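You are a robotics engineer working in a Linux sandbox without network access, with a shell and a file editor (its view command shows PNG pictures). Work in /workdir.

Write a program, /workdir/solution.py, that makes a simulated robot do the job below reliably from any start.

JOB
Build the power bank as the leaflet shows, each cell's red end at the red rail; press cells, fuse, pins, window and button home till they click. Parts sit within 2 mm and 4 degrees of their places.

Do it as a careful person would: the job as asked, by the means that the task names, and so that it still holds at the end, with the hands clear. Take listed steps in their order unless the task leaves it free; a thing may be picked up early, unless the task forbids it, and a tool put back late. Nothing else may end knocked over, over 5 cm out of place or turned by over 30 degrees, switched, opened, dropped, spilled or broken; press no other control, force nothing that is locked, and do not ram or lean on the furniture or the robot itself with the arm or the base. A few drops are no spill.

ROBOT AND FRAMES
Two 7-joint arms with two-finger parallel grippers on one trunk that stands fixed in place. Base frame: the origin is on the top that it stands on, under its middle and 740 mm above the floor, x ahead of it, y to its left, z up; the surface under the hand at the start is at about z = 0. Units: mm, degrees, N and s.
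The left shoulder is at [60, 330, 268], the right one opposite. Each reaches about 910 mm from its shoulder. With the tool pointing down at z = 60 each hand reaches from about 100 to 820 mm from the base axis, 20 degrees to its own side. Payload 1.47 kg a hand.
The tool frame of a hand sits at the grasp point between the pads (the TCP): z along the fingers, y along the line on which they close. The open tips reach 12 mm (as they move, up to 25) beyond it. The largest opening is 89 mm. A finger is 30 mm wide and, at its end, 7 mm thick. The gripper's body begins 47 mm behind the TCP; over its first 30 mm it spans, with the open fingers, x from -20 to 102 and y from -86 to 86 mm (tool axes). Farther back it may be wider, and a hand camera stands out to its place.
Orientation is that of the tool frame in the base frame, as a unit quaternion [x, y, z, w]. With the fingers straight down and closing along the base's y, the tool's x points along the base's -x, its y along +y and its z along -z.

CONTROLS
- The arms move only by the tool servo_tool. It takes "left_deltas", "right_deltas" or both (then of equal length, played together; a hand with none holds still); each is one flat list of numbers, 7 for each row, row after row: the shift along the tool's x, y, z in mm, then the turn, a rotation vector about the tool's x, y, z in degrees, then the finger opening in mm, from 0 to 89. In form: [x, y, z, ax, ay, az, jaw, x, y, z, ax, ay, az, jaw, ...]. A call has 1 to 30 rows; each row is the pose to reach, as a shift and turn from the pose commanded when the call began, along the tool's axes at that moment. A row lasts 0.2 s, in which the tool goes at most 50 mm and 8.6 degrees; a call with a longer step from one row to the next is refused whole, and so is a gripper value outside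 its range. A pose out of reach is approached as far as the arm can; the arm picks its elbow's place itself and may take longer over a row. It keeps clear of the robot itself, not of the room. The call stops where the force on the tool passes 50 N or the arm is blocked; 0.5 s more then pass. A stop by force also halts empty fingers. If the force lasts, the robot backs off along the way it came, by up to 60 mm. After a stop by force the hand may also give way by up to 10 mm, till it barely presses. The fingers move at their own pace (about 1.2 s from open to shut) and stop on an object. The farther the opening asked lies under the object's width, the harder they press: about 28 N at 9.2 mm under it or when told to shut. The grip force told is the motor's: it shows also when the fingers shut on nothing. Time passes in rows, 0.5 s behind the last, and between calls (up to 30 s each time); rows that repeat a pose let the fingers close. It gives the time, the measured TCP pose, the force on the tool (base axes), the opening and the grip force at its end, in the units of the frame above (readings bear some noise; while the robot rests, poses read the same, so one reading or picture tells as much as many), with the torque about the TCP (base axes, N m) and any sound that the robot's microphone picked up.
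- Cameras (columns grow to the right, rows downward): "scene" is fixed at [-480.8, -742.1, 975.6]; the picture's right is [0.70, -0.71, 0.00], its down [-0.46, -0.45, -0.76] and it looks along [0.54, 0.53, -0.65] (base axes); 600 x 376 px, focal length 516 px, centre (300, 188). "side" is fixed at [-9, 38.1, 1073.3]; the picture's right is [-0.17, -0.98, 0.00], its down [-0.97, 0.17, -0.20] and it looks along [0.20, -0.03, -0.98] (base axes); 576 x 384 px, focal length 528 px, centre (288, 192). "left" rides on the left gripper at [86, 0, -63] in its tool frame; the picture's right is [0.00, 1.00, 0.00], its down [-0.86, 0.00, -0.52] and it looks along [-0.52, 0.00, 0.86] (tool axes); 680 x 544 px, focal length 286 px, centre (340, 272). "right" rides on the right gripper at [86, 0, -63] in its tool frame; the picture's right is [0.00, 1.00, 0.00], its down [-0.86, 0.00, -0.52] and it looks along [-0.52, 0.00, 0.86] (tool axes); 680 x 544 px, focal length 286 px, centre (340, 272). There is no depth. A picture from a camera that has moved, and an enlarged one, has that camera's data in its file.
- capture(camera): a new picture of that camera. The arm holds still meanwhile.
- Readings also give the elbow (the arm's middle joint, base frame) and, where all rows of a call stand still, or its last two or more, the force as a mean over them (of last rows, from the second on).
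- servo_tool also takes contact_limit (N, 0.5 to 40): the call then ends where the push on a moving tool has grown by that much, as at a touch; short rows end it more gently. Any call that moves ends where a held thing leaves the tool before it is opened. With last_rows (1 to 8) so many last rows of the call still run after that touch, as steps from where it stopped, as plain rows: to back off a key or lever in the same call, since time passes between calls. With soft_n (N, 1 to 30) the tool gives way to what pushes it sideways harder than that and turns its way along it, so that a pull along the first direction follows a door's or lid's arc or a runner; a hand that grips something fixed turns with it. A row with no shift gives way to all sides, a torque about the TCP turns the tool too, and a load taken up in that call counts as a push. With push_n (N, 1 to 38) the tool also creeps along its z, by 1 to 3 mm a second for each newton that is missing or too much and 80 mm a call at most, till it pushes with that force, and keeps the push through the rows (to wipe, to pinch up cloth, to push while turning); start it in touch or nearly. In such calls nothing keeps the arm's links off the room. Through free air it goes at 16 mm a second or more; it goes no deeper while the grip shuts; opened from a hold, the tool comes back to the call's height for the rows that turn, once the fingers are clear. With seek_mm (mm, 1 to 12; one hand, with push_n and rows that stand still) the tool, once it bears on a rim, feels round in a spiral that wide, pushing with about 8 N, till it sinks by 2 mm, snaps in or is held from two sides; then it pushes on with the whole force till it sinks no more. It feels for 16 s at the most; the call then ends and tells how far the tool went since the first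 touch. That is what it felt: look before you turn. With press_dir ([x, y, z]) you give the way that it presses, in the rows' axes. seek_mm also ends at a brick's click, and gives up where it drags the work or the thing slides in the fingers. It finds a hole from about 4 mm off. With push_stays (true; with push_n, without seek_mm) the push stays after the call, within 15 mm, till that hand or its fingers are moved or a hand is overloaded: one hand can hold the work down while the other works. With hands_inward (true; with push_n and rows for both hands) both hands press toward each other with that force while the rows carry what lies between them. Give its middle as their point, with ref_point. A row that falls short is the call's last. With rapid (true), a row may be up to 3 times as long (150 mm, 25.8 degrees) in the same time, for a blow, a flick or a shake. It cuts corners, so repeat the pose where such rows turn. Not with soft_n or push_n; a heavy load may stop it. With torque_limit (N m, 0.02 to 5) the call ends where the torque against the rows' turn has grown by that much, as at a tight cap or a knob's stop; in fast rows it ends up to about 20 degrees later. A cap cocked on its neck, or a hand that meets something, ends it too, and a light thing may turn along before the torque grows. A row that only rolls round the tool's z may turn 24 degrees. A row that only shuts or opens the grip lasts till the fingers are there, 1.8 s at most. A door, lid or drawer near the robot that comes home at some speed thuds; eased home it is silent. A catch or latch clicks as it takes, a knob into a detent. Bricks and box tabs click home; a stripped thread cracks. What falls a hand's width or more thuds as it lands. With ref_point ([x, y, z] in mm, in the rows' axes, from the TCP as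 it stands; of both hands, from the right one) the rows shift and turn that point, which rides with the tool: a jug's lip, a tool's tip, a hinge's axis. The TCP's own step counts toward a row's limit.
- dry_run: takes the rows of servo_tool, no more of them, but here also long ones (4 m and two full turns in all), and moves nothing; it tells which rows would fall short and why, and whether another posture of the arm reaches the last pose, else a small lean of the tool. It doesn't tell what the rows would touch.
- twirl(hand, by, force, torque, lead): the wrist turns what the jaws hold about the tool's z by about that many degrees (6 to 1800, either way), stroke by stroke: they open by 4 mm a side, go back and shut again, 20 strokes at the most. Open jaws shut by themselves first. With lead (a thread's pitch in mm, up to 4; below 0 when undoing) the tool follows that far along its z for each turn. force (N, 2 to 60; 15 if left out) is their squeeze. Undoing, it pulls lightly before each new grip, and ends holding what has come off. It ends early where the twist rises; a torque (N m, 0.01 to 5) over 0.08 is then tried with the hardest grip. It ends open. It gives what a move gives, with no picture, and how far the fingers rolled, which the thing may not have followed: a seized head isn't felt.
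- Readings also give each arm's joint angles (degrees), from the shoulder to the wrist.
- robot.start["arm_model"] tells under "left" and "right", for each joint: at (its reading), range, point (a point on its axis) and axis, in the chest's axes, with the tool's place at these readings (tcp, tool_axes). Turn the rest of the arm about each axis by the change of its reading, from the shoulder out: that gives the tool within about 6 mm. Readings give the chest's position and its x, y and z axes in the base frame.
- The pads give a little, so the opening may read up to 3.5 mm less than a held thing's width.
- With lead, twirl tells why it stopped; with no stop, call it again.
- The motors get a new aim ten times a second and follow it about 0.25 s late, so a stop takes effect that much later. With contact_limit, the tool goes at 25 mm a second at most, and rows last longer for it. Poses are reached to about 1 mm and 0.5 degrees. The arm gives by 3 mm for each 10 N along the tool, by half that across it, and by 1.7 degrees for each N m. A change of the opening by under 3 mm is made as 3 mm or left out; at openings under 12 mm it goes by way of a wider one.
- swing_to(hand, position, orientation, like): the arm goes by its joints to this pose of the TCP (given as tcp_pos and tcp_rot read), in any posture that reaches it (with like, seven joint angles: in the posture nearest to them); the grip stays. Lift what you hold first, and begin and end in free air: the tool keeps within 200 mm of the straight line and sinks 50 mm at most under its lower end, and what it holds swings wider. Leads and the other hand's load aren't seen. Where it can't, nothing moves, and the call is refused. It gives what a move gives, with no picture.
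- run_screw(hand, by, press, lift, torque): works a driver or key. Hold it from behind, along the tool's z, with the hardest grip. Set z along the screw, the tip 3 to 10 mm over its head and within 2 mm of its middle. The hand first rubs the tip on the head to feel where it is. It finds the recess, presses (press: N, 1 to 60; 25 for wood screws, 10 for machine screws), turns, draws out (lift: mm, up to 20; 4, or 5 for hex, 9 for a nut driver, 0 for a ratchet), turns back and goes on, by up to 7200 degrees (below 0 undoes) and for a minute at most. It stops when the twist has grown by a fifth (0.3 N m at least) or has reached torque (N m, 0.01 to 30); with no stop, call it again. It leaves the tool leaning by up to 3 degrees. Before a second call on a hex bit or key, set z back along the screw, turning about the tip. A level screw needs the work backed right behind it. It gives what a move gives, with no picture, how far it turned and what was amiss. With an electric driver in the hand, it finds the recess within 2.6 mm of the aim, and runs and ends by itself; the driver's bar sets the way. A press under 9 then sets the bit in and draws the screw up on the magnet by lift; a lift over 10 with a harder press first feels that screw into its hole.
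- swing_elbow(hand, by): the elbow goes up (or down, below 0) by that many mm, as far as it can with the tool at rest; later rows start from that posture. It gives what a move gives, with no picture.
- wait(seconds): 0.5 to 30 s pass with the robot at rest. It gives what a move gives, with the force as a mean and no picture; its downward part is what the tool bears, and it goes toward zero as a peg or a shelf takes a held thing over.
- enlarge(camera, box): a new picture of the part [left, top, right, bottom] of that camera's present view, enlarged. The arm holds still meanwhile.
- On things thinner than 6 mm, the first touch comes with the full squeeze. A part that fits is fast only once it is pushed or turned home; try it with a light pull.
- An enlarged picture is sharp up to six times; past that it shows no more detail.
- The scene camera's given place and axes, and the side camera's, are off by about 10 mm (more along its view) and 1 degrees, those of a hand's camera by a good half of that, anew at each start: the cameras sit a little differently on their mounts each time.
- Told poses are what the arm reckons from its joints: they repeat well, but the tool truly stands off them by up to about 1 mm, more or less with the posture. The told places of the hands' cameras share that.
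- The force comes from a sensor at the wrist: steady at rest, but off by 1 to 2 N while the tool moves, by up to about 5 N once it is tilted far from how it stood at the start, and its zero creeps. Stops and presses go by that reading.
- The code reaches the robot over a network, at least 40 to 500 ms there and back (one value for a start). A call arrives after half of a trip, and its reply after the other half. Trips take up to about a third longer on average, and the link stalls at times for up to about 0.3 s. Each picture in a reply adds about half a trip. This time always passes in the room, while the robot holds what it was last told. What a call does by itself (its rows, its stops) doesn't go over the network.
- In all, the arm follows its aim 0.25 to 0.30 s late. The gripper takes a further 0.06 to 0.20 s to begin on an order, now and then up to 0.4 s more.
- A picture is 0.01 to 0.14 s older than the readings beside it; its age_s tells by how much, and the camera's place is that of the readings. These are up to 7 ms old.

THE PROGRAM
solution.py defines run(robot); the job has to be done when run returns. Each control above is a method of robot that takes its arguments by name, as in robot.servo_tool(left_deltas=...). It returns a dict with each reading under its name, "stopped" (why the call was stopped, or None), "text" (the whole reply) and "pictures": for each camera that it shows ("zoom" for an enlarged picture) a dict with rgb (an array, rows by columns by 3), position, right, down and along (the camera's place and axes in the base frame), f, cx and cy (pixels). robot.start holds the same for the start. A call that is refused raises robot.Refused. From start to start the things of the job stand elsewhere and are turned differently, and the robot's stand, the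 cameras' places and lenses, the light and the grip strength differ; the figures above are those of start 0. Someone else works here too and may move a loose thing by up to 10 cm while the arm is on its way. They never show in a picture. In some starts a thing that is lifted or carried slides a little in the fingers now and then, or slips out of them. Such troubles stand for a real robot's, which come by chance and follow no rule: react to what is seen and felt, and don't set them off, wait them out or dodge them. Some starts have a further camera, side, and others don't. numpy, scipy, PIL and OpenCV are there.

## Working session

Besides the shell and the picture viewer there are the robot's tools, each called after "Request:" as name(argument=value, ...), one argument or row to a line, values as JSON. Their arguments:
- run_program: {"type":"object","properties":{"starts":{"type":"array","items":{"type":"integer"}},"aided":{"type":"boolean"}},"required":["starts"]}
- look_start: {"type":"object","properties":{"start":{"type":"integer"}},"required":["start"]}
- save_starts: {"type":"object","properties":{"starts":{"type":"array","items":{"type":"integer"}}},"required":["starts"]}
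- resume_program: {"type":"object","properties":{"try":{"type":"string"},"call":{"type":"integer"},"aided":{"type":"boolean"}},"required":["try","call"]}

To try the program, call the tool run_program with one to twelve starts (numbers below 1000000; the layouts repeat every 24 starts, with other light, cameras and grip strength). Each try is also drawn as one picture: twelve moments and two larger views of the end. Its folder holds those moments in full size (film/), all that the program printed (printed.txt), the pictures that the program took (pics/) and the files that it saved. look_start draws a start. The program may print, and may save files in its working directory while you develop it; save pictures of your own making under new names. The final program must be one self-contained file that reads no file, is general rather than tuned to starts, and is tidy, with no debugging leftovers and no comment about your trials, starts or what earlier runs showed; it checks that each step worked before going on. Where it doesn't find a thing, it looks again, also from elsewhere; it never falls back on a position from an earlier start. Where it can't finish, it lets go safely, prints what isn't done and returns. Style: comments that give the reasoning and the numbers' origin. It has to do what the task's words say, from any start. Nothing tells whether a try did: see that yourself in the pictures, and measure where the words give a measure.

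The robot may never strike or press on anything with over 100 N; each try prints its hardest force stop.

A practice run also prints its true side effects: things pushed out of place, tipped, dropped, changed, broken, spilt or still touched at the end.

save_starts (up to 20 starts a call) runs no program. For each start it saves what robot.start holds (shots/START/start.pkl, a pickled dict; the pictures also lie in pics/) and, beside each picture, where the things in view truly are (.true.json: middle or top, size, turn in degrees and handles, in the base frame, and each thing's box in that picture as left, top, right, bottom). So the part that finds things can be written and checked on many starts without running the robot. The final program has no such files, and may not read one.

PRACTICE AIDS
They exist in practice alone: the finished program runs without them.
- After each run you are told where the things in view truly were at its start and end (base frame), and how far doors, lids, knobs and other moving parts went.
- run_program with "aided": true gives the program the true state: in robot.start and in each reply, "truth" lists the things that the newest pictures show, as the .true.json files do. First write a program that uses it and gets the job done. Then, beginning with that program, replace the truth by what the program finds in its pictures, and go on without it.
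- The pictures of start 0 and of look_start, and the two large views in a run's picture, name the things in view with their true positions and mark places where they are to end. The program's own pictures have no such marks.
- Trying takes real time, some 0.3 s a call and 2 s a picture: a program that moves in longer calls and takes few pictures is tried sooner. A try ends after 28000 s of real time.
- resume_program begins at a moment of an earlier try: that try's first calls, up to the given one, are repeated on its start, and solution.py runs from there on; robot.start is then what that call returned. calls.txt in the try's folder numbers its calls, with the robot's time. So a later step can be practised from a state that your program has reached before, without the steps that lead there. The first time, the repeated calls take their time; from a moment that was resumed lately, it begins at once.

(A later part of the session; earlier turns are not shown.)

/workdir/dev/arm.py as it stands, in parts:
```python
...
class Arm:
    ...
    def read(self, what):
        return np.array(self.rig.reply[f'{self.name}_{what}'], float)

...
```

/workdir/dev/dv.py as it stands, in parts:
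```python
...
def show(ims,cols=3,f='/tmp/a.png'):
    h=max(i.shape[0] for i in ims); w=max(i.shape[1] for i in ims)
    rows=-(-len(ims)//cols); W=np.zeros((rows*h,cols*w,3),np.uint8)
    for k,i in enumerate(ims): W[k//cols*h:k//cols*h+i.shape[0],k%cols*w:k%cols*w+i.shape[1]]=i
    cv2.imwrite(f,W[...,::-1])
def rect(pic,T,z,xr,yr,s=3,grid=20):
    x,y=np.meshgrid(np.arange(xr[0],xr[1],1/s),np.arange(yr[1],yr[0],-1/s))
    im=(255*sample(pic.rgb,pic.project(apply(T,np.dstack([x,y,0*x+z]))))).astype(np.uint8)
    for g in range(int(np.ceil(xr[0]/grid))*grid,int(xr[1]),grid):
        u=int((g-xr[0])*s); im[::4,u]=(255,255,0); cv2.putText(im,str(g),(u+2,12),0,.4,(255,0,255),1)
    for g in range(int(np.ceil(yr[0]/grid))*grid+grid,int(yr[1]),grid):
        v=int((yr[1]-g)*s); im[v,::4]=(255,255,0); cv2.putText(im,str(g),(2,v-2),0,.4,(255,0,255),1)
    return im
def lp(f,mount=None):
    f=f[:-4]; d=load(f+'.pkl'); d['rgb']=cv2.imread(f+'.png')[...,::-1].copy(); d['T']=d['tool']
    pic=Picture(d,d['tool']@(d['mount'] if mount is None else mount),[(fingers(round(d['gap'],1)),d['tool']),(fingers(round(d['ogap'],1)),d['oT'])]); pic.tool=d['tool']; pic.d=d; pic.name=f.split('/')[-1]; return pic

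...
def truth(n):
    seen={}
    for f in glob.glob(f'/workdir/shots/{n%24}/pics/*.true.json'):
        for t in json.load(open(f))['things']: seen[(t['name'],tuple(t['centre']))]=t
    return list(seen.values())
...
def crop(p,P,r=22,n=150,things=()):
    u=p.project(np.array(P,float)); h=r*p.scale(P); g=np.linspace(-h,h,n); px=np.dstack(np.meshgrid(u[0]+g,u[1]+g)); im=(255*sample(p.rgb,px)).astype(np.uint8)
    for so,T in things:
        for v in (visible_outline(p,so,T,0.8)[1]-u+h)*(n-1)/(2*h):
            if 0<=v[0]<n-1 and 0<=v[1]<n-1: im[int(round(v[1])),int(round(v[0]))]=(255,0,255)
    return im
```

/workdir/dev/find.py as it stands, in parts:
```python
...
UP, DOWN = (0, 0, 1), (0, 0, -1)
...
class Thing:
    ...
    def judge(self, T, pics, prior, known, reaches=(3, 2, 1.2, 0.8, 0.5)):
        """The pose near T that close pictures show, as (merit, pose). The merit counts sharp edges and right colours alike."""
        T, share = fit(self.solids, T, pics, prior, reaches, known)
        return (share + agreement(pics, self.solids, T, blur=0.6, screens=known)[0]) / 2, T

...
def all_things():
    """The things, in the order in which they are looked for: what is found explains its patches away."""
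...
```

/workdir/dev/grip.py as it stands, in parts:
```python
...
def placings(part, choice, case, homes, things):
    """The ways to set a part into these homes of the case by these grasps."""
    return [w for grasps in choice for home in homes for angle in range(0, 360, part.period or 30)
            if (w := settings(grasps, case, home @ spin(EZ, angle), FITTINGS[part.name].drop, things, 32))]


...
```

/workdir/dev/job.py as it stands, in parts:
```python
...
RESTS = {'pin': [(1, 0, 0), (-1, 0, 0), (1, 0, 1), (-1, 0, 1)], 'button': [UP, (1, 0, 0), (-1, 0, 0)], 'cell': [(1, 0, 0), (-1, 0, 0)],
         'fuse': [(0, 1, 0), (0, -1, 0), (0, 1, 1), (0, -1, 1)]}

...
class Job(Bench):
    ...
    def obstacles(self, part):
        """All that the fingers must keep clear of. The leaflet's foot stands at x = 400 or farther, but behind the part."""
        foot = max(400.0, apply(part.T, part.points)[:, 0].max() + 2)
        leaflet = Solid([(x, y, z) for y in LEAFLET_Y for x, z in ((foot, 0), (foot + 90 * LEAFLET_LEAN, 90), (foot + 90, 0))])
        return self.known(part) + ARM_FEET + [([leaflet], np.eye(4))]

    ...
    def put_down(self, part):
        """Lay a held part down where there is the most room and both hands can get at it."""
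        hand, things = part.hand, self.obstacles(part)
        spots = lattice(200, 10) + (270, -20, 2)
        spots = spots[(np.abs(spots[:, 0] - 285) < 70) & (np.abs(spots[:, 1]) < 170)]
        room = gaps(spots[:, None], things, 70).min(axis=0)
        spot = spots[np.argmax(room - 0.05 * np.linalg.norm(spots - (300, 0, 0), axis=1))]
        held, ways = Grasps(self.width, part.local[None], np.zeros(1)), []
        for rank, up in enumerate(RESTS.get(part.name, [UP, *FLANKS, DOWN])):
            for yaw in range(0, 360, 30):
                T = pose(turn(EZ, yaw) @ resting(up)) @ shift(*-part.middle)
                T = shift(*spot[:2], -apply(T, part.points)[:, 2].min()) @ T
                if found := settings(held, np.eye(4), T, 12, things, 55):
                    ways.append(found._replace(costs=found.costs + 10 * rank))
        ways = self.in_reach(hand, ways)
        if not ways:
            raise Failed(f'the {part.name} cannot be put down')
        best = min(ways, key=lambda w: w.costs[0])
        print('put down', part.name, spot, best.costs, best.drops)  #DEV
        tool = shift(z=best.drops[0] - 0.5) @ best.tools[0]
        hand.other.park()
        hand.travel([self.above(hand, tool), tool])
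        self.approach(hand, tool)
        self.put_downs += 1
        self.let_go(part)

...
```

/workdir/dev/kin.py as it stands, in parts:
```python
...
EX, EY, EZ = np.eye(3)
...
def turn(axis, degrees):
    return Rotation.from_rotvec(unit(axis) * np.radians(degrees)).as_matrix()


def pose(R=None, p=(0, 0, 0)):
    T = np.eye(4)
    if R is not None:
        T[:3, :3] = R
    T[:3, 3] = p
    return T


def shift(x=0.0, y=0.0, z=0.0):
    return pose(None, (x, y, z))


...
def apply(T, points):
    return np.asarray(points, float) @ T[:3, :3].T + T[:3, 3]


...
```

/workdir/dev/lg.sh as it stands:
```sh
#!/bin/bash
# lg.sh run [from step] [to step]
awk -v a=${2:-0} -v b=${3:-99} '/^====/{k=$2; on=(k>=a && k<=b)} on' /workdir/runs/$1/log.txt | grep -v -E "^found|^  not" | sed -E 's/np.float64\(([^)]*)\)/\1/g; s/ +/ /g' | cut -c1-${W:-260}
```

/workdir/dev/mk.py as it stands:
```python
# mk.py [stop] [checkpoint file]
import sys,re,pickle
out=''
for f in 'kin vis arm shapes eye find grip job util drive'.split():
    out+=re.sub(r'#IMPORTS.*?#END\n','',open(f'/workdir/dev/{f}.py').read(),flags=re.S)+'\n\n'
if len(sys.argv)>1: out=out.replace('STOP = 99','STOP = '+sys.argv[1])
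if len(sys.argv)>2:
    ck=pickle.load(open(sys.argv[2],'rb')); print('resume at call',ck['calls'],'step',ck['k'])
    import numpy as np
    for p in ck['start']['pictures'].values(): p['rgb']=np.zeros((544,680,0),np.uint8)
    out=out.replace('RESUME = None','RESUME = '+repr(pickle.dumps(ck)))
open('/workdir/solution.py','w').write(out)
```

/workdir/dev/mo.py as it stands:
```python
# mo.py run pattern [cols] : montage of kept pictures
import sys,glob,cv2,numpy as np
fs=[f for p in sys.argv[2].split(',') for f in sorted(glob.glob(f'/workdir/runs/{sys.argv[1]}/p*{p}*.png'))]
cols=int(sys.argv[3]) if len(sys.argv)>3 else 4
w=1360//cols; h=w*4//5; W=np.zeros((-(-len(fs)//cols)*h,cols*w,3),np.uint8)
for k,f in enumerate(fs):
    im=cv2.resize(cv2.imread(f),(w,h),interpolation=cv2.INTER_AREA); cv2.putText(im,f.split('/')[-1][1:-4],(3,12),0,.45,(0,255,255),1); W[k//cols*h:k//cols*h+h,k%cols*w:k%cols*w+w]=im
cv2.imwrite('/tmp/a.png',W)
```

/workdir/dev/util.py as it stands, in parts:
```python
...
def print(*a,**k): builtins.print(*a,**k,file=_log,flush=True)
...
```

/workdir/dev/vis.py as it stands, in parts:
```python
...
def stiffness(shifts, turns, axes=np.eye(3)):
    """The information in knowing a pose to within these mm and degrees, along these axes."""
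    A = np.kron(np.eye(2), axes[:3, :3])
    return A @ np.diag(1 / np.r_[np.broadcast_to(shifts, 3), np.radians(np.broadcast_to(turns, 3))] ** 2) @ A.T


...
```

```bash
cd /workdir/dev; python3 - <<'E'
import re
s=open('job.py').read()
s=s.replace("""         'fuse': [(0, 1, 0), (0, -1, 0), (0, 1, 1), (0, -1, 1)]}""","""         'fuse': [(0, 1, 0), (0, -1, 0), (0, 1, 1), (0, -1, 1)], 'pad': [UP], 'lid': [UP]}""")
s=s.replace("found.costs + 10 * rank","found.costs + 25 * rank")
s=s.replace("""        hand, things = part.hand, self.obstacles(part)
        spots""","""        hand, things = part.hand, self.obstacles(part)
        if self.put_downs > 4: raise RuntimeError('put downs')  #DEV
        spots""")
open('job.py','w').write(s)
s=open('grip.py').read()
s=s.replace("FITTINGS[part.name].drop, things, 32))]","FITTINGS[part.name].drop, things, 47))]")
open('grip.py','w').write(s)
E
python3 mk.py
```

```text
(no output)
```

Request:
run_program(
  starts=[2,9],
)

```text
start 2: the program ran to its end; ended at 189 s after 94 calls; force stops 0; side effects: none; picture: runs/024_start2/film.png
truly, at the start (base frame, mm): power bank case middle [213.0, -70.0, 13.0], turned -90.0 degrees; socket board middle [193.0, 397.0, 8.0], turned -101.0 degrees; torch module middle [238.0, 350.0, 8.0], turned 31.0 degrees; cell pad middle [236.0, -306.0, 14.0], turned -89.0 degrees; cell pad middle [191.0, -307.0, 14.0], turned -89.0 degrees; power bank lid middle [318.0, -304.0, 18.0], turned -89.0 degrees; flat fuse middle [292.0, -56.0, 3.0], turned -19.0 degrees; round cell middle [335.0, 386.0, 9.0], turned 168.0 degrees; round cell middle [313.0, 239.0, 14.0], turned 90.0 degrees; round cell middle [313.0, 203.0, 14.0], turned -90.0 degrees; round cell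 middle [313.0, 167.0, 14.0], turned -90.0 degrees; round cell middle [313.0, 131.0, 14.0], turned 90.0 degrees; round cell middle [313.0, 95.0, 14.0], turned -90.0 degrees; corner pin middle [216.0, 305.0, 11.0], turned -89.0 degrees; corner pin middle [187.0, 275.0, 18.0], turned -125.0 degrees; corner pin middle [180.0, 295.0, 11.0], turned 131.0 degrees
truly, at the end (base frame, mm): power bank case middle [213.0, -70.0, 13.0], turned -90.0 degrees; socket board middle [193.0, 397.0, 8.0], turned -101.0 degrees; torch module middle [238.0, 350.0, 8.0], turned 31.0 degrees; cell pad middle [236.0, -306.0, 14.0], turned -89.0 degrees; cell pad middle [191.0, -307.0, 14.0], turned -89.0 degrees; power bank lid middle [318.0, -304.0, 18.0], turned -89.0 degrees; flat fuse middle [292.0, -56.0, 3.0], turned -19.0 degrees; round cell middle [335.0, 386.0, 9.0], turned 168.0 degrees; round cell middle [313.0, 239.0, 14.0], turned 90.0 degrees; round cell middle [313.0, 203.0, 14.0], turned -90.0 degrees; round cell middle [313.0, 167.0, 14.0], turned -90.0 degrees; round cell middle [313.0, 131.0, 14.0], turned 90.0 degrees; round cell middle [313.0, 95.0, 14.0], turned -90.0 degrees; corner pin middle [216.0, 305.0, 11.0], turned -89.0 degrees; corner pin middle [187.0, 275.0, 18.0], turned -125.0 degrees; corner pin middle [180.0, 295.0, 11.0], turned 131.0 degrees
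n.py", line 1595, in pick
    hand, width, local, run, direct = self.choose_pick(part)
                                      ~~~~~~~~~~~~~~~~^^^^^^
  File "solution.py", line 1559, in choose_pick
    raise Failed(f'no hand can get at the {part.name}')
<run_path>.Failed: no hand can get at the board

start 9: the program ran to its end; ended at 691 s after 455 calls; force stops 0; side effects: none; picture: runs/024_start9/film.png
truly, at the start (base frame, mm): power bank case middle [213.0, -70.0, 13.0], turned -90.0 degrees; socket board middle [233.0, 195.0, 12.0], turned -174.0 degrees; torch module middle [221.0, 352.0, 8.0], turned 180.0 degrees; cell pad middle [228.0, -312.0, 14.0], turned -90.0 degrees; cell pad middle [183.0, -312.0, 14.0], turned -90.0 degrees; power bank lid middle [310.0, -312.0, 18.0], turned -90.0 degrees; flat fuse middle [248.0, 145.0, 15.0], turned -88.0 degrees; round cell middle [320.0, 272.0, 14.0], turned -88.0 degrees; round cell middle [304.0, 365.0, 9.0], turned -78.0 degrees; round cell middle [322.0, 200.0, 14.0], turned -88.0 degrees; round cell middle [323.0, 164.0, 14.0], turned -88.0 degrees; round cell middle [324.0, 128.0, 14.0], turned 92.0 degrees; round cell middle [325.0, 92.0, 14.0], turned -88.0 degrees; corner pin middle [172.0, 235.0, 11.0], turned -25.0 degrees; corner pin middle [340.0, 243.0, 11.0], turned -161.0 degrees; corner pin middle [133.0, 225.0, 7.0], turned -4.0 degrees
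truly, at the end (base frame, mm): power bank case middle [215.0, -67.0, 13.0], turned -90.0 degrees; socket board middle [198.0, -134.0, 11.0], turned -90.0 degrees; torch module middle [239.0, -134.0, 11.0], turned -90.0 degrees; cell pad middle [228.0, -312.0, 14.0], turned -90.0 degrees; cell pad middle [194.0, -50.0, 25.0], turned 90.0 degrees; power bank lid middle [310.0, -312.0, 18.0], turned -90.0 degrees; flat fuse middle [223.0, -134.0, 14.0], turned -91.0 degrees; round cell middle [215.0, -106.0, 13.0], turned -90.0 degrees; round cell middle [215.0, -17.0, 12.0], turned -90.0 degrees; round cell middle [215.0, -61.0, 12.0], turned -90.0 degrees; round cell middle [215.0, -83.0, 13.0], turned -90.0 degrees; round cell middle [215.0, -39.0, 12.0], turned -90.0 degrees; round cell middle [215.0, 5.0, 13.0], turned -90.0 degrees; corner pin middle [172.0, 237.0, 11.0], turned 60.0 degrees; corner pin middle [340.0, 243.0, 11.0], turned -168.0 degrees; corner pin middle [133.0, 225.0, 7.0], turned -4.0 degrees
ion.py", line 1595, in pick
    hand, width, local, run, direct = self.choose_pick(part)
                                      ~~~~~~~~~~~~~~~~^^^^^^
  File "solution.py", line 1559, in choose_pick
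    raise Failed(f'no hand can get at the {part.name}')
<run_path>.Failed: no hand can get at the pad
```

```bash
cd /workdir/dev; grep -v "^  not" ../runs/024_start2/log.txt | head -60 | cut -c1-150 | tail -42; W=170 ./lg.sh 024_start9 0 3
```

```text
found pad 0.86 [ 235.22 -306.72   12.65]
found pad 0.86 [ 189.95 -307.77   12.67]
found cell 0.75 [312.93 166.87  13.57]
found cell 0.74 [313.54 239.1   13.45]
found cell 0.72 [313.02 203.11  13.53]
found cell 0.72 [313.27 130.24  13.7 ]
found cell 0.7 [312.77  94.1   13.75]
found cell 0.55 [336.32 386.5    7.67]
found pin 0.94 [186.58 274.78  17.08]
found pin 0.94 [215.61 305.7   10.15]
found pin 0.93 [180.11 294.65  10.3 ]
found pin 0.92 [229.17  56.35   9.95]
found button 0.79 [144.23  21.1    6.46]
found torch 0.73 [238.16 350.21   6.26]
found fuse 0.96 [291.14 -56.61   2.41]
found board 0.59 [193.29 397.61   6.54]
found window 0.82 [292.61  21.21   4.62]
==== 0 board call 75 clock 120 real 93 cpu 39 rss 261
inspect board [np.float64(0.66), np.float64(0.66), np.float64(0.45), np.float64(0.4)] [193.29 397.61   6.54] [192.69 398.78   4.11] tilt 8.0
FAILED no hand can get at the board
inspect board [np.float64(0.69), np.float64(0.69), np.float64(0.69), np.float64(0.42)] [192.69 398.78   4.11] [192.26 399.01   4.19] tilt 8.0
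FAILED no hand can get at the board
inspect board [np.float64(0.7), np.float64(0.7), np.float64(0.47), np.float64(0.43)] [192.26 399.01   4.19] [192.39 398.79   3.56] tilt 7.0
FAILED no hand can get at the board
inspect board [np.float64(0.68), np.float64(0.69), np.float64(0.45), np.float64(0.43)] [192.39 398.79   3.56] [192.31 398.57   4.33] tilt 8.0
FAILED no hand can get at the board
inspect board [np.float64(0.7), np.float64(0.7), np.float64(0.48), np.float64(0.42)] [192.31 398.57   4.33] [192.46 398.73   4.45] tilt 8.0
FAILED no hand can get at the board
Traceback (most recent call last):
  File "solution.py", line 1908, in run
    job.fit_one(ORDER[k])
    ~~~~~~~~~~~^^^^^^^^^^
  File "solution.py", line 1835, in fit_one
    self.pick(part)
    ~~~~~~~~~^^^^^^
  File "solution.py", line 1595, in pick
    hand, width, local, run, direct = self.choose_pick(part)
                                      ~~~~~~~~~~~~~~~~^^^^^^
  File "solution.py", line 1559, in choose_pick
    raise Failed(f'no hand can get at the {part.name}')
<run_path>.Failed: no hand can get at the board

==== 0 board call 76 clock 106 real 91 cpu 40 rss 262
inspect board [0.67, 0.67, 0.66, 0.71] [232.79 194.8 10.99] [232.5 195.24 11.36] tilt 0.0
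plan [(18.6, 'left', 32.0, 10), (19.5, 'left', 32.0, 10), (20.7, 'right', 32.0, 10), (20.9, 'right', 32.0, 10), (28.1, 'right', 32.0, 2)] picks 25 {'left': 11, 'right': 7
hover board 0.77 [ 0.42 -0.15 0.15 -0.02 -0.03 -0.02] local [-8.26 0. 33.93] lean 15.0
approach [-0.43 -0.19 0.16] #87 157.1 left [236.4, 195.3, 47.3] F [0.0, -0.2, 0.6] gap 37.9 0.0 
approach [-0.01 0.23 0.69] #88 158.3 left [233.5, 195.4, 38.2] F [0.1, -0.2, 0.6] gap 37.9 0.0 
closed #89 159.5 left [233.6, 195.3, 38.3] F [0.2, 0.0, 0.8] gap 32.1 25.9 
proceed install 12.7
hold board 0.83 0.68 [ 0.03 -0.03 0.32 -0.01 0.15 -0.06] gap 32.1
case 0.79 0.75 [ 0.15 0.38 0.52 -0.02 0.03 -0.01]
approach [ 0.1 0.17 -0.25] #95 169.1 left [196.2, -136.4, 56.5] F [0.1, -0.4, 0.0] gap 32.1 26.3 
hold board 0.9 0.72 [ 0.12 0.04 -0.14 0.07 -0.15 0.06] gap 32.1
case 0.72 0.53 [ 0.28 0.31 -0.28 0. -0. 0.03]
approach [ 0.96 0.09 -1.01] #98 171.6 left [196.7, -136.6, 42.5] F [-0.5, -0.4, 1.7] gap 32.1 25.9 
set board nudge (0, 0) drop 3.5 over [ 0.66 -0.16 4.72]
approach [ 2.26 -0.11 -6.87] #101 174.8 left [196.9, -137.0, 48.5] F [0.3, 0.0, 0.2] gap 32.1 26.0 ["stopped in row 4 (left hand): the force on the tool changed by as muc
set board nudge (0.7, 0) drop 3.5 over [ 1.03 0.06 10.72]
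approach [-0.01 0.08 -2.1 ] #104 178.2 left [196.7, -134.7, 43.3] F [0.3, 0.1, 0.1] gap 32.1 25.5 ["stopped in row 5 (left hand): the force on the tool changed by as much
set board nudge (-0.7, 0) drop 3.5 over [-0.99 0.18 5.53]
approach [ 2.4 -0.21 -6.73] #107 181.3 left [196.4, -136.5, 48.4] F [0.3, 0.1, 0.1] gap 32.1 26.1 ["stopped in row 4 (left hand): the force on the tool changed by as much
set board nudge (0, 0.6) drop 3.5 over [ 0.57 -0.36 10.62]
approach [ 0.26 0.19 -1.09] #110 184.8 left [197.2, -135.9, 42.4] F [0.1, -0.7, 2.0] gap 32.1 26.1 
set board nudge (0, -0.6) drop 3.5 over [-0.09 0.46 4.62]
let go #111 185.8 left [197.3, -135.6, 41.3] F [0.2, 0.1, 0.4] gap 37.9 0.1 
case 0.82 0.65 [ 0.1 0.01 -0.2 0.11 0.05 -0.11]
verify board 0.92 0.75 [ 0.23 -0.29 0.3 -0.01 0.03 -0.6 ]
==== 1 torch call 114 clock 188 real 123 cpu 43 rss 262
inspect torch [0.54, 0.54, 0.54, 0.5] [221.82 351.45 7.79] [221.67 352.65 8.65] tilt 3.0
plan [(27.5, 'left', 16.0, 2), (27.1, 'left', 16.0, 10), (30.1, 'left', 16.0, 10), (36.4, 'left', 16.0, 2), (43.8, 'left', 16.0, 2)] picks 25 {'left': 11, 'right': 9}
hover torch 0.64 [-0. -0.53 -0.44 0.04 -0.01 0.15] local [ 7.94 0. 34.36] lean 17.0
approach [-0.03 0.47 0.16] #125 210.4 left [226.1, 353.3, 44.3] F [0.3, 0.0, 0.6] gap 22.4 0.1 
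approach [ 0.78 -0. -0.12] #126 211.6 left [224.4, 353.4, 35.7] F [0.1, 0.0, 0.7] gap 22.4 0.1 
closed #127 212.8 left [224.5, 353.4, 35.7] F [0.1, 0.0, 0.7] gap 16.0 25.5 
proceed install 11.6
hold torch 0.72 0.69 [ 0.38 -0.23 0.51 -0.07 0.24 -0.07] gap 16.0
case 0.91 0.83 [0. 0.09 0.08 0.08 0.03 0.01]
approach [-0.27 0.49 -0.24] #133 222.3 left [239.3, -135.2, 57.1] F [0.4, 0.3, 0.3] gap 16.0 25.8 
hold torch 0.71 0.42 [-0.21 -0.15 0.13 0.09 0.89 -0.1 ] gap 16.0
case 0.94 0.73 [ 0.34 0.09 -0.01 0. 0. 0.01]
approach [0.15 0.46 0.18] #136 224.9 left [239.7, -134.0, 42.1] F [0.3, 0.3, 0.3] gap 16.0 25.7 
set torch nudge (0, 0) drop 3.5 over [0.03 0.37 3.3 ]
let go #137 226.1 left [239.7, -134.0, 42.2] F [0.3, 0.3, 0.5] gap 22.0 0.1 
case 0.9 0.82 [-0.13 -0.18 -0.01 0. 0.03 0. ]
verify torch 0.94 0.7 [-0.09 -0.17 0.66 -1.45 -2.7 -0.11]
==== 2 fuse call 140 clock 229 real 144 cpu 46 rss 262
inspect fuse [0.71, 0.7, 0.76, 0.75] [247.77 145.57 14.68] [249.12 147.11 9.41] tilt 0.0
plan [(23.0, 'left', 5.2, 10), (23.4, 'left', 5.2, 10), (27.6, 'left', 5.2, 2), (24.1, 'left', 5.2, 10), (29.1, 'left', 5.2, 2)] picks 27 {'left': 38, 'right': 27}
hover fuse 0.9 [-0.88 2. 0.5 -0.04 0. -0.11] local [-3. 0. 32.38] lean 0.0
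approach [-0.16 0.03 -0.2 ] #154 250.7 left [248.3, 146.3, 48.6] F [0.0, 0.1, 0.2] gap 12.0 0.1 
approach [-0.17 0.13 -0. ] #155 252.1 left [248.2, 146.3, 39.4] F [0.1, 0.1, 0.3] gap 12.0 0.0 
closed #156 253.6 left [248.1, 146.3, 39.3] F [0.1, 0.2, 0.2] gap 5.2 24.9 
proceed install 7.0
hold fuse 0.69 0.5 [-0.32 -0.03 -0.28 -0.01 0.15 -0.02] gap 5.2
case 0.81 0.73 [ 0.17 0.23 0.14 0.01 0.02 -0.09]
approach [0.61 0.73 0.15] #162 262.1 left [221.2, -140.8, 56.6] F [0.0, 0.0, 0.0] gap 5.2 24.6 
hold fuse 0.79 0.58 [-0.15 0.03 -0.12 -0. 0.17 0. ] gap 5.2
case 0.76 0.53 [-0.34 0.23 0.4 -0.03 -0.02 0.01]
approach [ 0.03 -0.3 0.75] #165 264.4 left [221.9, -140.2, 45.8] F [-0.1, -0.1, 0.2] gap 5.2 24.8 
set fuse nudge (0, 0) drop 3.0 over [-0.17 0.19 2.28]
let go #166 266.0 left [222.0, -140.3, 46.0] F [0.0, -0.1, 0.4] gap 12.0 0.0 
approach [-0.07 -0.51 -6.54] #170 274.7 left [221.7, -137.1, 53.5] F [-0.1, -0.1, 1.1] gap 0.0 21.0 ["stopped in row 12 (left hand): the force on the tool changed by as m
 press [ 0.07 -0.52 5.54] [-0.2 -0.3 0.9]
 press [ 0.07 -0.72 5.34] [-0.4 -0.9 3.8]
 press [ 0.27 -0.82 5.14] [ 0.1 -1. 5.7]
 press [ 0.07 -1.72 4.94] [ 0.3 -1.7 6.9]
 press [ 0.17 -1.42 4.14] [-0.5 -2.8 9. ]
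 press [ 0.07 -1.42 3.94] [ 0.3 -2.9 9.9]
 press [-0.63 -1.72 3.24] [ 0. -4.1 11.8]
 !! 177 servo_tool ['heard: snap'] None
 press [-0.23 1.88 -0.86] [ 0.1 -1.7 7.5]
case 0.41 0.26 [ 0.24 0.78 -0.98 -0.13 -0.13 0.07]
verify fuse 0.7 0.45 [-1.3 0.04 -0. 0.31 -1.92 -2.3 ]
==== 3 cell call 181 clock 285 real 174 cpu 50 rss 262
inspect cell [0.9, 0.89, 0.56, 0.94] [324.69 91.87 14.28] [324.56 92.93 14.21] tilt 90.0
plan [(18.4, 'left', 65.0, 10), (18.6, 'left', 65.0, 10), (19.0, 'left', 65.0, 10), (20.1, 'left', 65.0, 10), (21.0, 'left', 65.0, 10)] picks 36 {'left': 19, 'right': 19}
hover cell 0.9 [-0.1 0.14 0.05 0.01 0. 0.03] local [ 0. 0. 23.] lean 0.0
approach [-0.14 0.15 0.27] #190 302.0 left [324.3, 93.2, 46.0] F [-0.1, 0.1, 0.1] gap 70.8 0.0 
approach [ 0.36 0.16 -0.43] #191 303.2 left [324.3, 92.7, 37.7] F [0.1, 0.1, 0.2] gap 70.8 0.1 
closed #192 305.0 left [324.3, 92.7, 38.0] F [-0.1, 0.2, 0.7] gap 65.2 25.1 
proceed install 8.8
hold cell 0.96 0.65 [ 0.16 0.13 0.47 -0.01 0.06 0.01] gap 65.2
case 0.43 0.29 [-0.67 -0.08 0.35 0.04 -0.05 0.12]
approach [-0.24 -0.18 -0.14] #198 312.9 left [213.5, 4.3, 58.0] F [-0.1, 0.1, -0.1] gap 65.2 24.9 
hold cell 0.92 0.69 [ 0.2 -0.02 0.01 0.06 0.02 0.03] gap 65.2
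case 0.46 0.25 [ 0.11 0.34 0.02 -0. 0. -0.01]
approach [-0.23 0.07 -1.14] #201 315.8 left [213.4, 4.8, 42.6] F [0.3, 0.2, 0.5] gap 65.2 25.3 ["stopped in row 5 (left hand): the force on the tool changed by as much as
set cell nudge (0, 0) drop 5.6 over [-0.25 0.01 6.71]
let go #202 317.0 left [213.4, 4.8, 42.5] F [0.0, 0.2, 0.2] gap 71.3 0.1 
approach [-0.12 -0.28 -7.41] #207 327.4 left [213.2, 4.9, 51.6] F [0.1, 0.1, 0.1] gap 0.0 21.1 ["stopped in row 13 (left hand): the force on the tool changed by as much a
 press [-0.13 0.29 6.41] [ 0.3 -0.1 0. ]
 press [-0.03 0.39 4.61] [ 0.1 -0.1 0.1]
 press [ 0.07 -1.11 3.81] [ 0.2 -0.1 0.3]
 press [ 0.17 -1.11 3.31] [-1.7 1.3 7.1]
 press [-0.13 -0.31 2.01] [-1.6 0.9 7.5]
 !! 212 servo_tool ['heard: snap'] None
 press [ 0.17 -0.01 1.01] [-1.5 0.3 7.5]
case 0.87 0.72 [ 0.33 1. -0.18 0.04 0.13 -0.21]
verify cell 0.96 0.69 [-0.02 1.45 3.68 1.04 0.55 0.22]
```

View /workdir/runs/024_start9/film.png

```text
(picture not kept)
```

```bash
cd /workdir/dev; W=150 ./lg.sh 024_start9 4 10 | grep -v -E "^approach|^closed|^let go|^proceed|^plan|^hover" | head -120
```

```text
==== 4 cell call 216 clock 336 real 201 cpu 54 rss 262
inspect cell [0.78, 0.78, 0.82, 0.65] [304.38 365.45 7.26] [303.69 365.69 9.41] tilt 90.0
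hold cell 0.95 0.67 [-0.33 0.12 0.18 -0.14 0.02 0.25] gap 65.2
case 0.86 0.79 [-0.22 0.09 0.5 0.04 -0.01 -0.02]
hold cell 0.86 0.66 [-0.01 0.03 0.09 -0.05 0.02 0.16] gap 65.2
case 0.83 0.73 [ 0.22 0.01 -0.23 -0.01 0.01 -0. ]
set cell nudge (0, 0) drop 5.6 over [0.33 0.26 6.54]
 press [ 0.53 -0.06 5.73] [0.1 0. 0. ]
 press [ 0.63 -0.46 5.33] [-0.1 0.3 1.3]
 press [ 0.43 -0.36 5.13] [0.5 0.4 5. ]
 press [ 0.43 -0.76 4.93] [0.1 1. 7.9]
 press [-0.17 -0.56 3.03] [0.4 0.5 7.5]
 press [ 0.23 -0.46 1.83] [0.7 0.3 7.5]
 !! 248 servo_tool ['heard: snap'] None
 press [ 0.03 0.34 -0.47] [0.6 0. 7.5]
case 0.81 0.77 [ 0.09 0.11 -0.12 -0.03 0.04 -0.03]
verify cell 0.95 0.89 [-0.05 1.18 2.28 1.01 0.31 -0.16]
==== 5 cell call 252 clock 390 real 232 cpu 59 rss 262
inspect cell [0.89, 0.89, 0.66, 0.93] [324.05 128.57 14.38] [323.72 128.94 14.07] tilt 90.0
SWING OFF left [ 68. -2. -1. 142. 0. 40. 157.] [-8.3 0.3 8.6 -0.4 0.2 0.2 -0.1]
hold cell 0.99 0.75 [ 0.11 -0.15 0.51 -0.22 0.05 0.24] gap 65.2
case 0.81 0.81 [-0.13 -0.11 0.35 0.18 -0.03 0.03]
hold cell 0.83 0.74 [ 0.05 -0.05 0.11 -0.04 0.04 0.03] gap 65.2
case 0.83 0.71 [ 0.12 0. -0.13 -0.03 -0.01 0. ]
set cell nudge (0, 0) drop 5.6 over [ 0.15 -0.16 6.85]
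 press [-0.06 -0.17 5.79] [-0.1 0.1 0.1]
 press [-0.06 -0.27 5.29] [-0.4 -0.9 1.8]
 press [-0.06 0.03 5.09] [-0.8 1.1 5.3]
 press [ 0.04 -0.37 4.99] [-1.5 0.2 7.1]
 press [ 0.04 -0.87 4.29] [-2. 0.8 9.9]
 press [0.04 0.23 1.69] [-1.2 -0.1 7.5]
 press [0.04 0.23 1.19] [0.2 0.4 7.6]
 !! 287 servo_tool ['heard: snap'] None
 press [ 0.14 0.03 -0.51] [0.4 0.4 8.6]
case 0.83 0.76 [-0.22 0.26 -0.16 -0.11 0.06 -0.05]
verify cell 0.96 0.88 [ 0.05 1.06 1.87 0.92 0.1 -0.08]
==== 6 cell call 291 clock 449 real 266 cpu 64 rss 262
inspect cell [0.83, 0.84, 0.58, 0.88] [321.31 200.43 13.24] [321.62 201.04 14.14] tilt 90.0
hold cell 0.95 0.56 [0.44 0.11 0.33 0.02 0.08 0.09] gap 65.2
case 0.79 0.73 [ 0.47 0.35 -0.23 0.17 0. 0.05]
hold cell 0.89 0.64 [ 0.11 -0.07 0.05 0.16 0.02 -0.09] gap 65.2
case 0.85 0.69 [-0.15 0.06 0.1 -0.05 -0.02 0.01]
set cell nudge (0, 0) drop 5.6 over [ 0.42 -0.08 6.93]
 press [ 0.78 -0.94 5.93] [ 0.1 -0.2 0.2]
 press [-0.02 0.16 5.33] [ 0. -0.6 1.7]
 press [0.08 0.26 5.13] [-0.5 0.9 5.5]
 press [ 0.08 -0.24 4.93] [-1.1 0.9 7.5]
 press [-0.02 -0.64 3.13] [-0.9 -0.1 7.8]
 press [-0.02 -0.64 2.63] [-0.3 -0.3 7.5]
 !! 324 servo_tool ['heard: snap'] None
 press [-0.02 -0.14 0.73] [-0.4 0. 7.5]
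case 0.79 0.73 [ 0.19 -0.14 0.15 -0.12 0.02 0.04]
verify cell 0.98 0.89 [0.02 1.16 2.5 1.02 0.63 0.05]
==== 7 cell call 328 clock 500 real 296 cpu 68 rss 262
inspect cell [0.87, 0.88, 0.56, 0.92] [322.68 164.89 14.4 ] [322.53 165.09 14.03] tilt 90.0
hold cell 0.9 0.58 [-0.07 0.13 0.37 -0.07 0.08 0.17] gap 65.2
case 0.72 0.72 [ 0.14 0.4 -0.48 0.23 0.04 -0.03]
hold cell 0.88 0.63 [-0.02 -0.01 0.12 0.01 0.03 0.03] gap 65.2
case 0.83 0.74 [-0.06 -0.42 0.43 -0.09 -0.01 0.04]
set cell nudge (0, 0) drop 5.6 over [ 0.31 -0.37 7.16]
 press [-0.07 -0.76 6.09] [-0.2 0. 0.2]
 press [0.13 0.14 5.19] [-0.3 0.2 0.7]
 press [ 0.13 -0.16 4.99] [-0.7 1.1 4.2]
 press [ 0.03 -0.26 4.99] [-1.2 1. 6.2]
 press [ 0.13 -0.76 4.79] [-1.6 1.1 7.9]
 press [ 0.13 -1.06 3.09] [-1.6 0.1 7.8]
 press [ 0.13 -0.66 2.19] [-0.3 -0.3 7.6]
 !! 361 servo_tool ['heard: snap'] None
 press [-0.07 -0.46 0.49] [-0.4 -0.3 7.7]
case 0.83 0.73 [-0.01 -0.24 0.24 -0.18 -0.03 -0.1 ]
verify cell 0.97 0.88 [0.06 1.19 2.67 1.01 0.02 0.12]
==== 8 cell call 365 clock 552 real 328 cpu 73 rss 262
inspect cell [0.81, 0.81, 0.49, 0.86] [319.22 272.51 13.59] [319.35 273.15 14.39] tilt 90.0
hold cell 0.93 0.61 [ 0.17 0.15 0.55 -0.17 0.05 0.17] gap 65.2
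case 0.71 0.61 [ 0.14 0.55 -0.11 -0.22 -0.06 -0.05]
hold cell 0.88 0.63 [-0.06 0.01 0.26 -0.04 0.02 0.06] gap 65.2
case 0.78 0.47 [-0.03 -0.7 0.07 0.11 -0.03 0.01]
set cell nudge (0, 0) drop 5.6 over [0.2 0.37 6.53]
 press [ 0.17 -0.09 5.66] [-0.3 -0.5 0. ]
 press [-0.03 -0.29 4.76] [-0.2 -0.3 0.3]
 press [-0.03 -0.59 4.46] [-0.8 0.8 4.2]
 press [ 0.07 -0.79 4.46] [-1.2 0.2 5.5]
 press [ 0.17 -0.89 4.36] [-1.6 -0.1 7.2]
 press [-0.13 -0.19 2.96] [-0.3 -0.6 7.5]
 press [-0.13 -0.29 1.06] [-0.4 0. 7.5]
 !! 398 servo_tool ['heard: snap'] None
 press [-0.23 -0.19 0.36] [-0.3 -0.2 7.6]
case 0.78 0.71 [ 0.56 0.11 0.08 -0.03 0.05 0.39]
verify cell 0.99 0.86 [ 0.3 1.26 2.99 1.35 -0.41 0.2 ]
==== 9 pad call 402 clock 610 real 361 cpu 79 rss 262
inspect pad [0.66, 0.34, 0.33, 0.71] [ 182.76 -312.09 12.61] [ 182.32 -312.13 12.65] tilt 0.0
hold pad 0.59 0.72 [-0.08 0.09 0.2 -0.14 0.35 0.12] gap 11.2
case 0.84 0.68 [ 0.15 -0.46 0.32 0.04 -0.04 -0.16]
hold pad 0.71 0.71 [-0.34 0.14 -0. 0.12 0.45 -0.08] gap 11.2
case 0.83 0.74 [-0.51 -0.11 -0.14 0. -0.01 -0. ]
set pad nudge (0, 0) drop 1.5 over [-0.3 0.46 1.38]
case 0.8 0.7 [ 0.37 0.19 -0.24 0.16 -0.05 0.04]
verify pad 0.95 0.87 [-0.25 -0.22 0.4 -1.72 -0.03 0.22]
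==== 10 pad call 435 clock 662 real 391 cpu 82 rss 262
inspect pad [0.67, 0.13, 0.55, 0.36] [ 227.54 -311.41 12.32] [ 225.84 -312.42 13.07] tilt 28.0
FAILED no hand can get at the pad
inspect pad [0.69, 0.13, 0.54, 0.48] [ 225.84 -312.42 13.07] [ 225.94 -311.91 13.03] tilt 29.0
FAILED no hand can get at the pad
inspect pad [0.68, 0.14, 0.55, 0.47] [ 225.94 -311.91 13.03] [ 225.91 -312.44 12.96] tilt 29.0
FAILED no hand can get at the pad
inspect pad [0.69, 0.11, 0.54, 0.49] [ 225.91 -312.44 12.96] [ 226.03 -311.93 13.06] tilt 29.0
FAILED no hand can get at the pad
inspect pad [0.68, 0.15, 0.54, 0.46] [ 226.03 -311.93 13.06] [ 225.85 -312.49 13.11] tilt 29.0
FAILED no hand can get at the pad
Traceback (most recent call last):
 File "solution.py", line 1908, in run
 job.fit_one(ORDER[k])
 ~~~~~~~~~~~^^^^^^^^^^
 File "solution.py", line 1835, in fit_one
 self.pick(part)
 ~~~~~~~~~^^^^^^
 File "solution.py", line 1595, in pick
 hand, width, local, run, direct = self.choose_pick(part)
 ~~~~~~~~~~~~~~~~^^^^^^
 File "solution.py", line 1559, in choose_pick
```

```bash
cd /workdir/dev; cat dv.py; ls ../runs/024_start9/*pad*.png | head -20; python3 mo.py 024_start9 look_pad,set_pad,ver_pad 3; python3 -c "
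import cv2
a=cv2.imread('/tmp/a.png'); print(a.shape)"
```

```text
import sys,glob,pickle
sys.path.insert(0,'/workdir/dev')
from shapes import *
np.set_printoptions(precision=2,suppress=True,linewidth=200)
def load(f): return pickle.load(open(f,'rb'))
MOUNT=pose(np.column_stack([EY,turn(EY,-31.14)@-EX,turn(EY,-31.14)@EZ]),(86.2,0,-62.7))
def told(p): return pose(Rotation.from_matrix(np.array([p['right'],p['down'],p['along']]).T).as_matrix(),p['position'])
def tool(p):
    T=told(p)@inv(MOUNT); T[:3,3]=p['T'][:3,3]; return T
def overlay(pic,things,scale=1,col=(255,0,255),spacing=0.7):
    im=cv2.resize(pic.rgb,None,fx=scale,fy=scale,interpolation=cv2.INTER_CUBIC) if scale!=1 else pic.rgb.copy()
    for i,(solids,T) in enumerate(things):
        w,px,n,k=visible_outline(pic,solids,T,spacing,[t for j,t in enumerate(things) if j!=i])
        for u in (px+0.5)*scale-0.5:
            im[int(round(u[1])),int(round(u[0]))]=col
    return im
def show(ims,cols=3,f='/tmp/a.png'):
    h=max(i.shape[0] for i in ims); w=max(i.shape[1] for i in ims)
    rows=-(-len(ims)//cols); W=np.zeros((rows*h,cols*w,3),np.uint8)
    for k,i in enumerate(ims): W[k//cols*h:k//cols*h+i.shape[0],k%cols*w:k%cols*w+i.shape[1]]=i
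    cv2.imwrite(f,W[...,::-1])
def rect(pic,T,z,xr,yr,s=3,grid=20):
    x,y=np.meshgrid(np.arange(xr[0],xr[1],1/s),np.arange(yr[1],yr[0],-1/s))
    im=(255*sample(pic.rgb,pic.project(apply(T,np.dstack([x,y,0*x+z]))))).astype(np.uint8)
    for g in range(int(np.ceil(xr[0]/grid))*grid,int(xr[1]),grid):
        u=int((g-xr[0])*s); im[::4,u]=(255,255,0); cv2.putText(im,str(g),(u+2,12),0,.4,(255,0,255),1)
    for g in range(int(np.ceil(yr[0]/grid))*grid+grid,int(yr[1]),grid):
        v=int((yr[1]-g)*s); im[v,::4]=(255,255,0); cv2.putText(im,str(g),(2,v-2),0,.4,(255,0,255),1)
    return im
def lp(f,mount=None):
    f=f[:-4]; d=load(f+'.pkl'); d['rgb']=cv2.imread(f+'.png')[...,::-1].copy(); d['T']=d['tool']
    pic=Picture(d,d['tool']@(d['mount'] if mount is None else mount),[(fingers(round(d['gap'],1)),d['tool']),(fingers(round(d['ogap'],1)),d['oT'])]); pic.tool=d['tool']; pic.d=d; pic.name=f.split('/')[-1]; return pic

import json
def truth(n):
    seen={}
    for f in glob.glob(f'/workdir/shots/{n%24}/pics/*.true.json'):
        for t in json.load(open(f))['things']: seen[(t['name'],tuple(t['centre']))]=t
    return list(seen.values())
def mosaic(pics,z=5,xr=(90,450),yr=(-440,470),s=1.5):
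    y,x=np.meshgrid(np.arange(yr[1],yr[0],-1/s),np.arange(xr[1],xr[0],-1/s)); P=np.dstack([x,y,0*x+z]); best=np.zeros(x.shape); im=np.zeros(x.shape+(3,),np.uint8)
    for p in pics:
        px=p.project(P); w=p.inside(px)*sample(uncovered(p,()),px)*unit(p.eye-P)[...,2]; m=w>best; im[m]=255*sample(p.rgb,px)[m]; best=np.maximum(best,w)
    return im

def crop(p,P,r=22,n=150,things=()):
    u=p.project(np.array(P,float)); h=r*p.scale(P); g=np.linspace(-h,h,n); px=np.dstack(np.meshgrid(u[0]+g,u[1]+g)); im=(255*sample(p.rgb,px)).astype(np.uint8)
    for so,T in things:
        for v in (visible_outline(p,so,T,0.8)[1]-u+h)*(n-1)/(2*h):
            if 0<=v[0]<n-1 and 0<=v[1]<n-1: im[int(round(v[1])),int(round(v[0]))]=(255,0,255)
    return im
../runs/024_start9/p076_r_look_pad.png
../runs/024_start9/p077_r_look_pad.png
../runs/024_start9/p078_l_pick_pad.png
../runs/024_start9/p079_l_set_pad.png
../runs/024_start9/p080_l_set_pad.png
../runs/024_start9/p081_l_ver_pad.png
../runs/024_start9/p082_r_look_pad.png
../runs/024_start9/p083_r_look_pad.png
../runs/024_start9/p084_r_look_pad.png
../runs/024_start9/p085_r_look_pad.png
../runs/024_start9/p086_r_look_pad.png
../runs/024_start9/p087_r_look_pad.png
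../runs/024_start9/p088_r_look_pad.png
../runs/024_start9/p089_r_look_pad.png
../runs/024_start9/p090_r_look_pad.png
../runs/024_start9/p091_r_look_pad.png
(1810, 1359, 3)
```

```bash
cd /workdir/dev; python3 mo.py 024_start9 076,077,079,080,082,083 3
```

```text
(no output)
```

View /tmp/a.png

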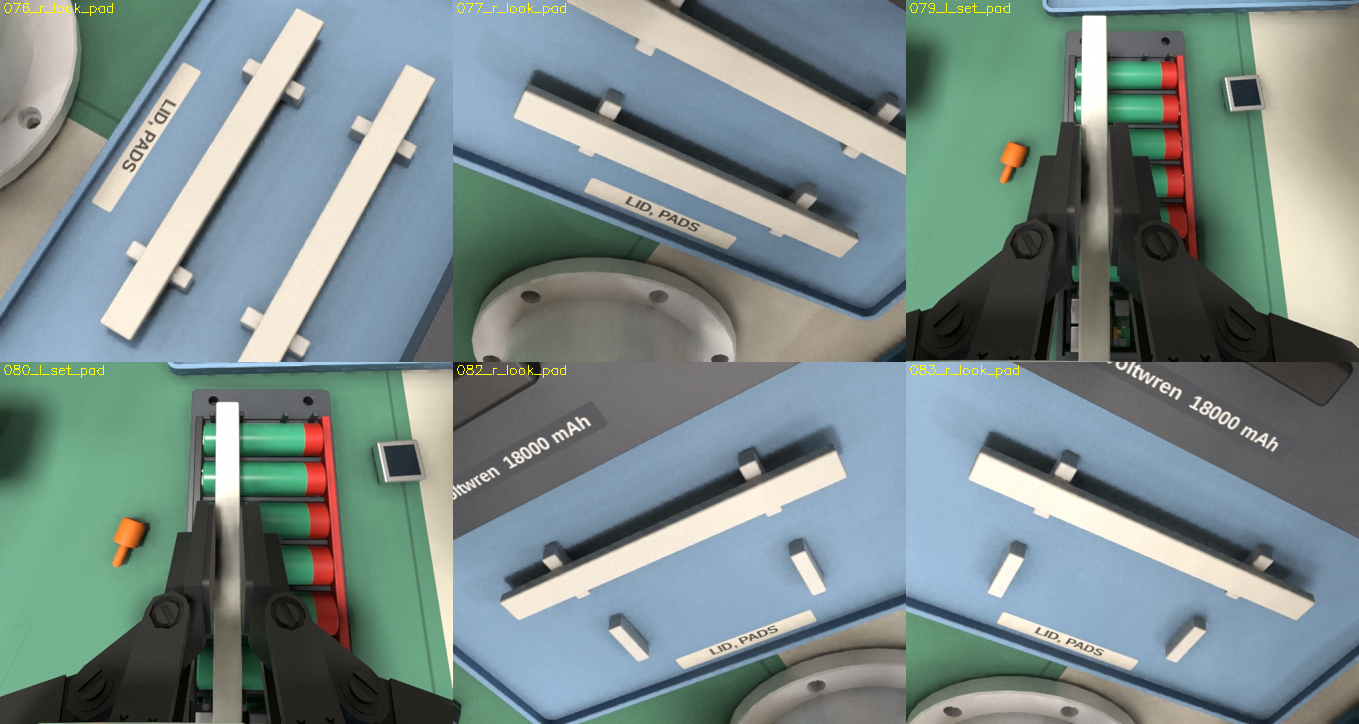

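```bash
cd /workdir/dev; cat > /tmp/v1.py <<'E'
import sys; sys.path.insert(0,'/workdir/dev')
from dv import *
from find import *
fs=sorted(glob.glob('/workdir/runs/024_start2/p*look_board.png'))[:2]+sorted(glob.glob('/workdir/runs/024_start9/p*look_torch.png'))[:2]
pics=[lp(f) for f in fs]
th={t.name:t for t in all_things()}
ims=[]
for name,P,pp,yaw in(('board',(193,397,7.5),pics[:2],-101),('torch',(221.5,352,7.5),pics[2:],180)):
    t=th[name]; T=pose(turn(EZ,yaw),P)@shift(*-t.middle)
    m,T2=t.judge(T,pp,stiffness((5,5,.15),(.05,.05,5)),[]); print(name,m,apply(T2,t.middle),[ (p.eye-P).round() for p in pp])
    for p in pp: ims+= [crop(p,P,30,340,[(t.solids,T2)])]
show(ims,4)
E
OMP_NUM_THREADS=1 timeout 200 python3 /tmp/v1.py
```

```text
board 0.6110006400306158 [193.1  397.24   7.31] [array([ 34., -58., 189.]), array([ 32., -56., 186.])]
torch 0.4929872239815206 [221.42 353.33   7.64] [array([129.,  -2., 156.]), array([ 36., -59., 190.])]
```

View /tmp/a.png

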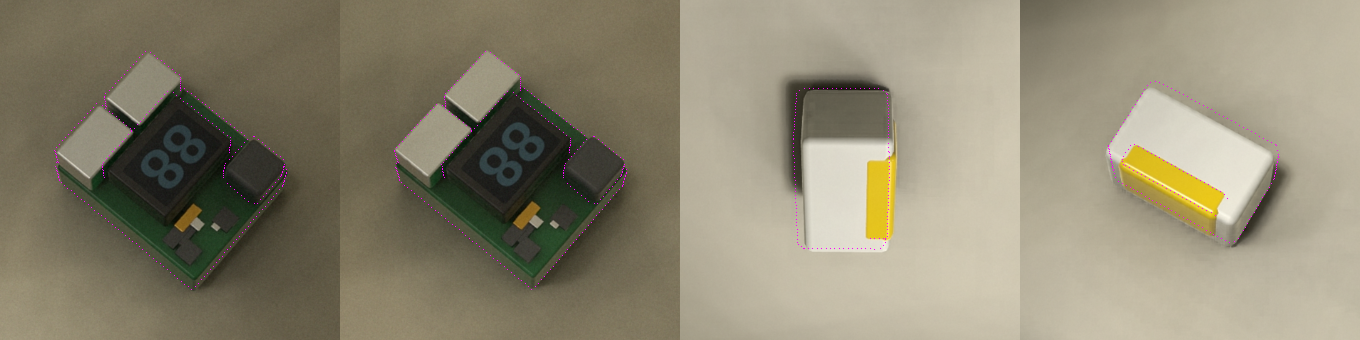

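```bash
cd /workdir/dev; cat > /tmp/v1.py <<'E'
import sys; sys.path.insert(0,'/workdir/dev')
from dv import *
from find import *
print([ (t['name'],t['size'],t['centre']) for t in truth(9) if t['name'] in('torch module','cell pad','socket board','flat fuse','power bank lid','power bank case')][:8])
fs=sorted(glob.glob('/workdir/runs/024_start9/p*look_torch.png'))[:2]+sorted(glob.glob('/workdir/runs/024_start9/p*pick_torch.png'))
T=pose(turn(EZ,180),(221.3,352,0))
ims=[rect(lp(f),T,15,(-20,20),(-16,16),11,4) for f in fs]
show(ims,3)
E
OMP_NUM_THREADS=1 timeout 200 python3 /tmp/v1.py
```

```text
[('power bank case', [208.0, 82.0, 25.0], [213.0, -70.0, 13.0]), ('socket board', [26.0, 32.0, 15.0], [233.0, 195.0, 12.0]), ('torch module', [26.0, 16.0, 15.0], [221.0, 352.0, 8.0]), ('cell pad', [134.0, 12.0, 5.0], [228.0, -312.0, 14.0]), ('cell pad', [134.0, 12.0, 5.0], [183.0, -312.0, 14.0]), ('power bank lid', [208.0, 82.0, 27.0], [310.0, -312.0, 18.0]), ('flat fuse', [19.0, 5.0, 19.0], [248.0, 145.0, 15.0])]
```

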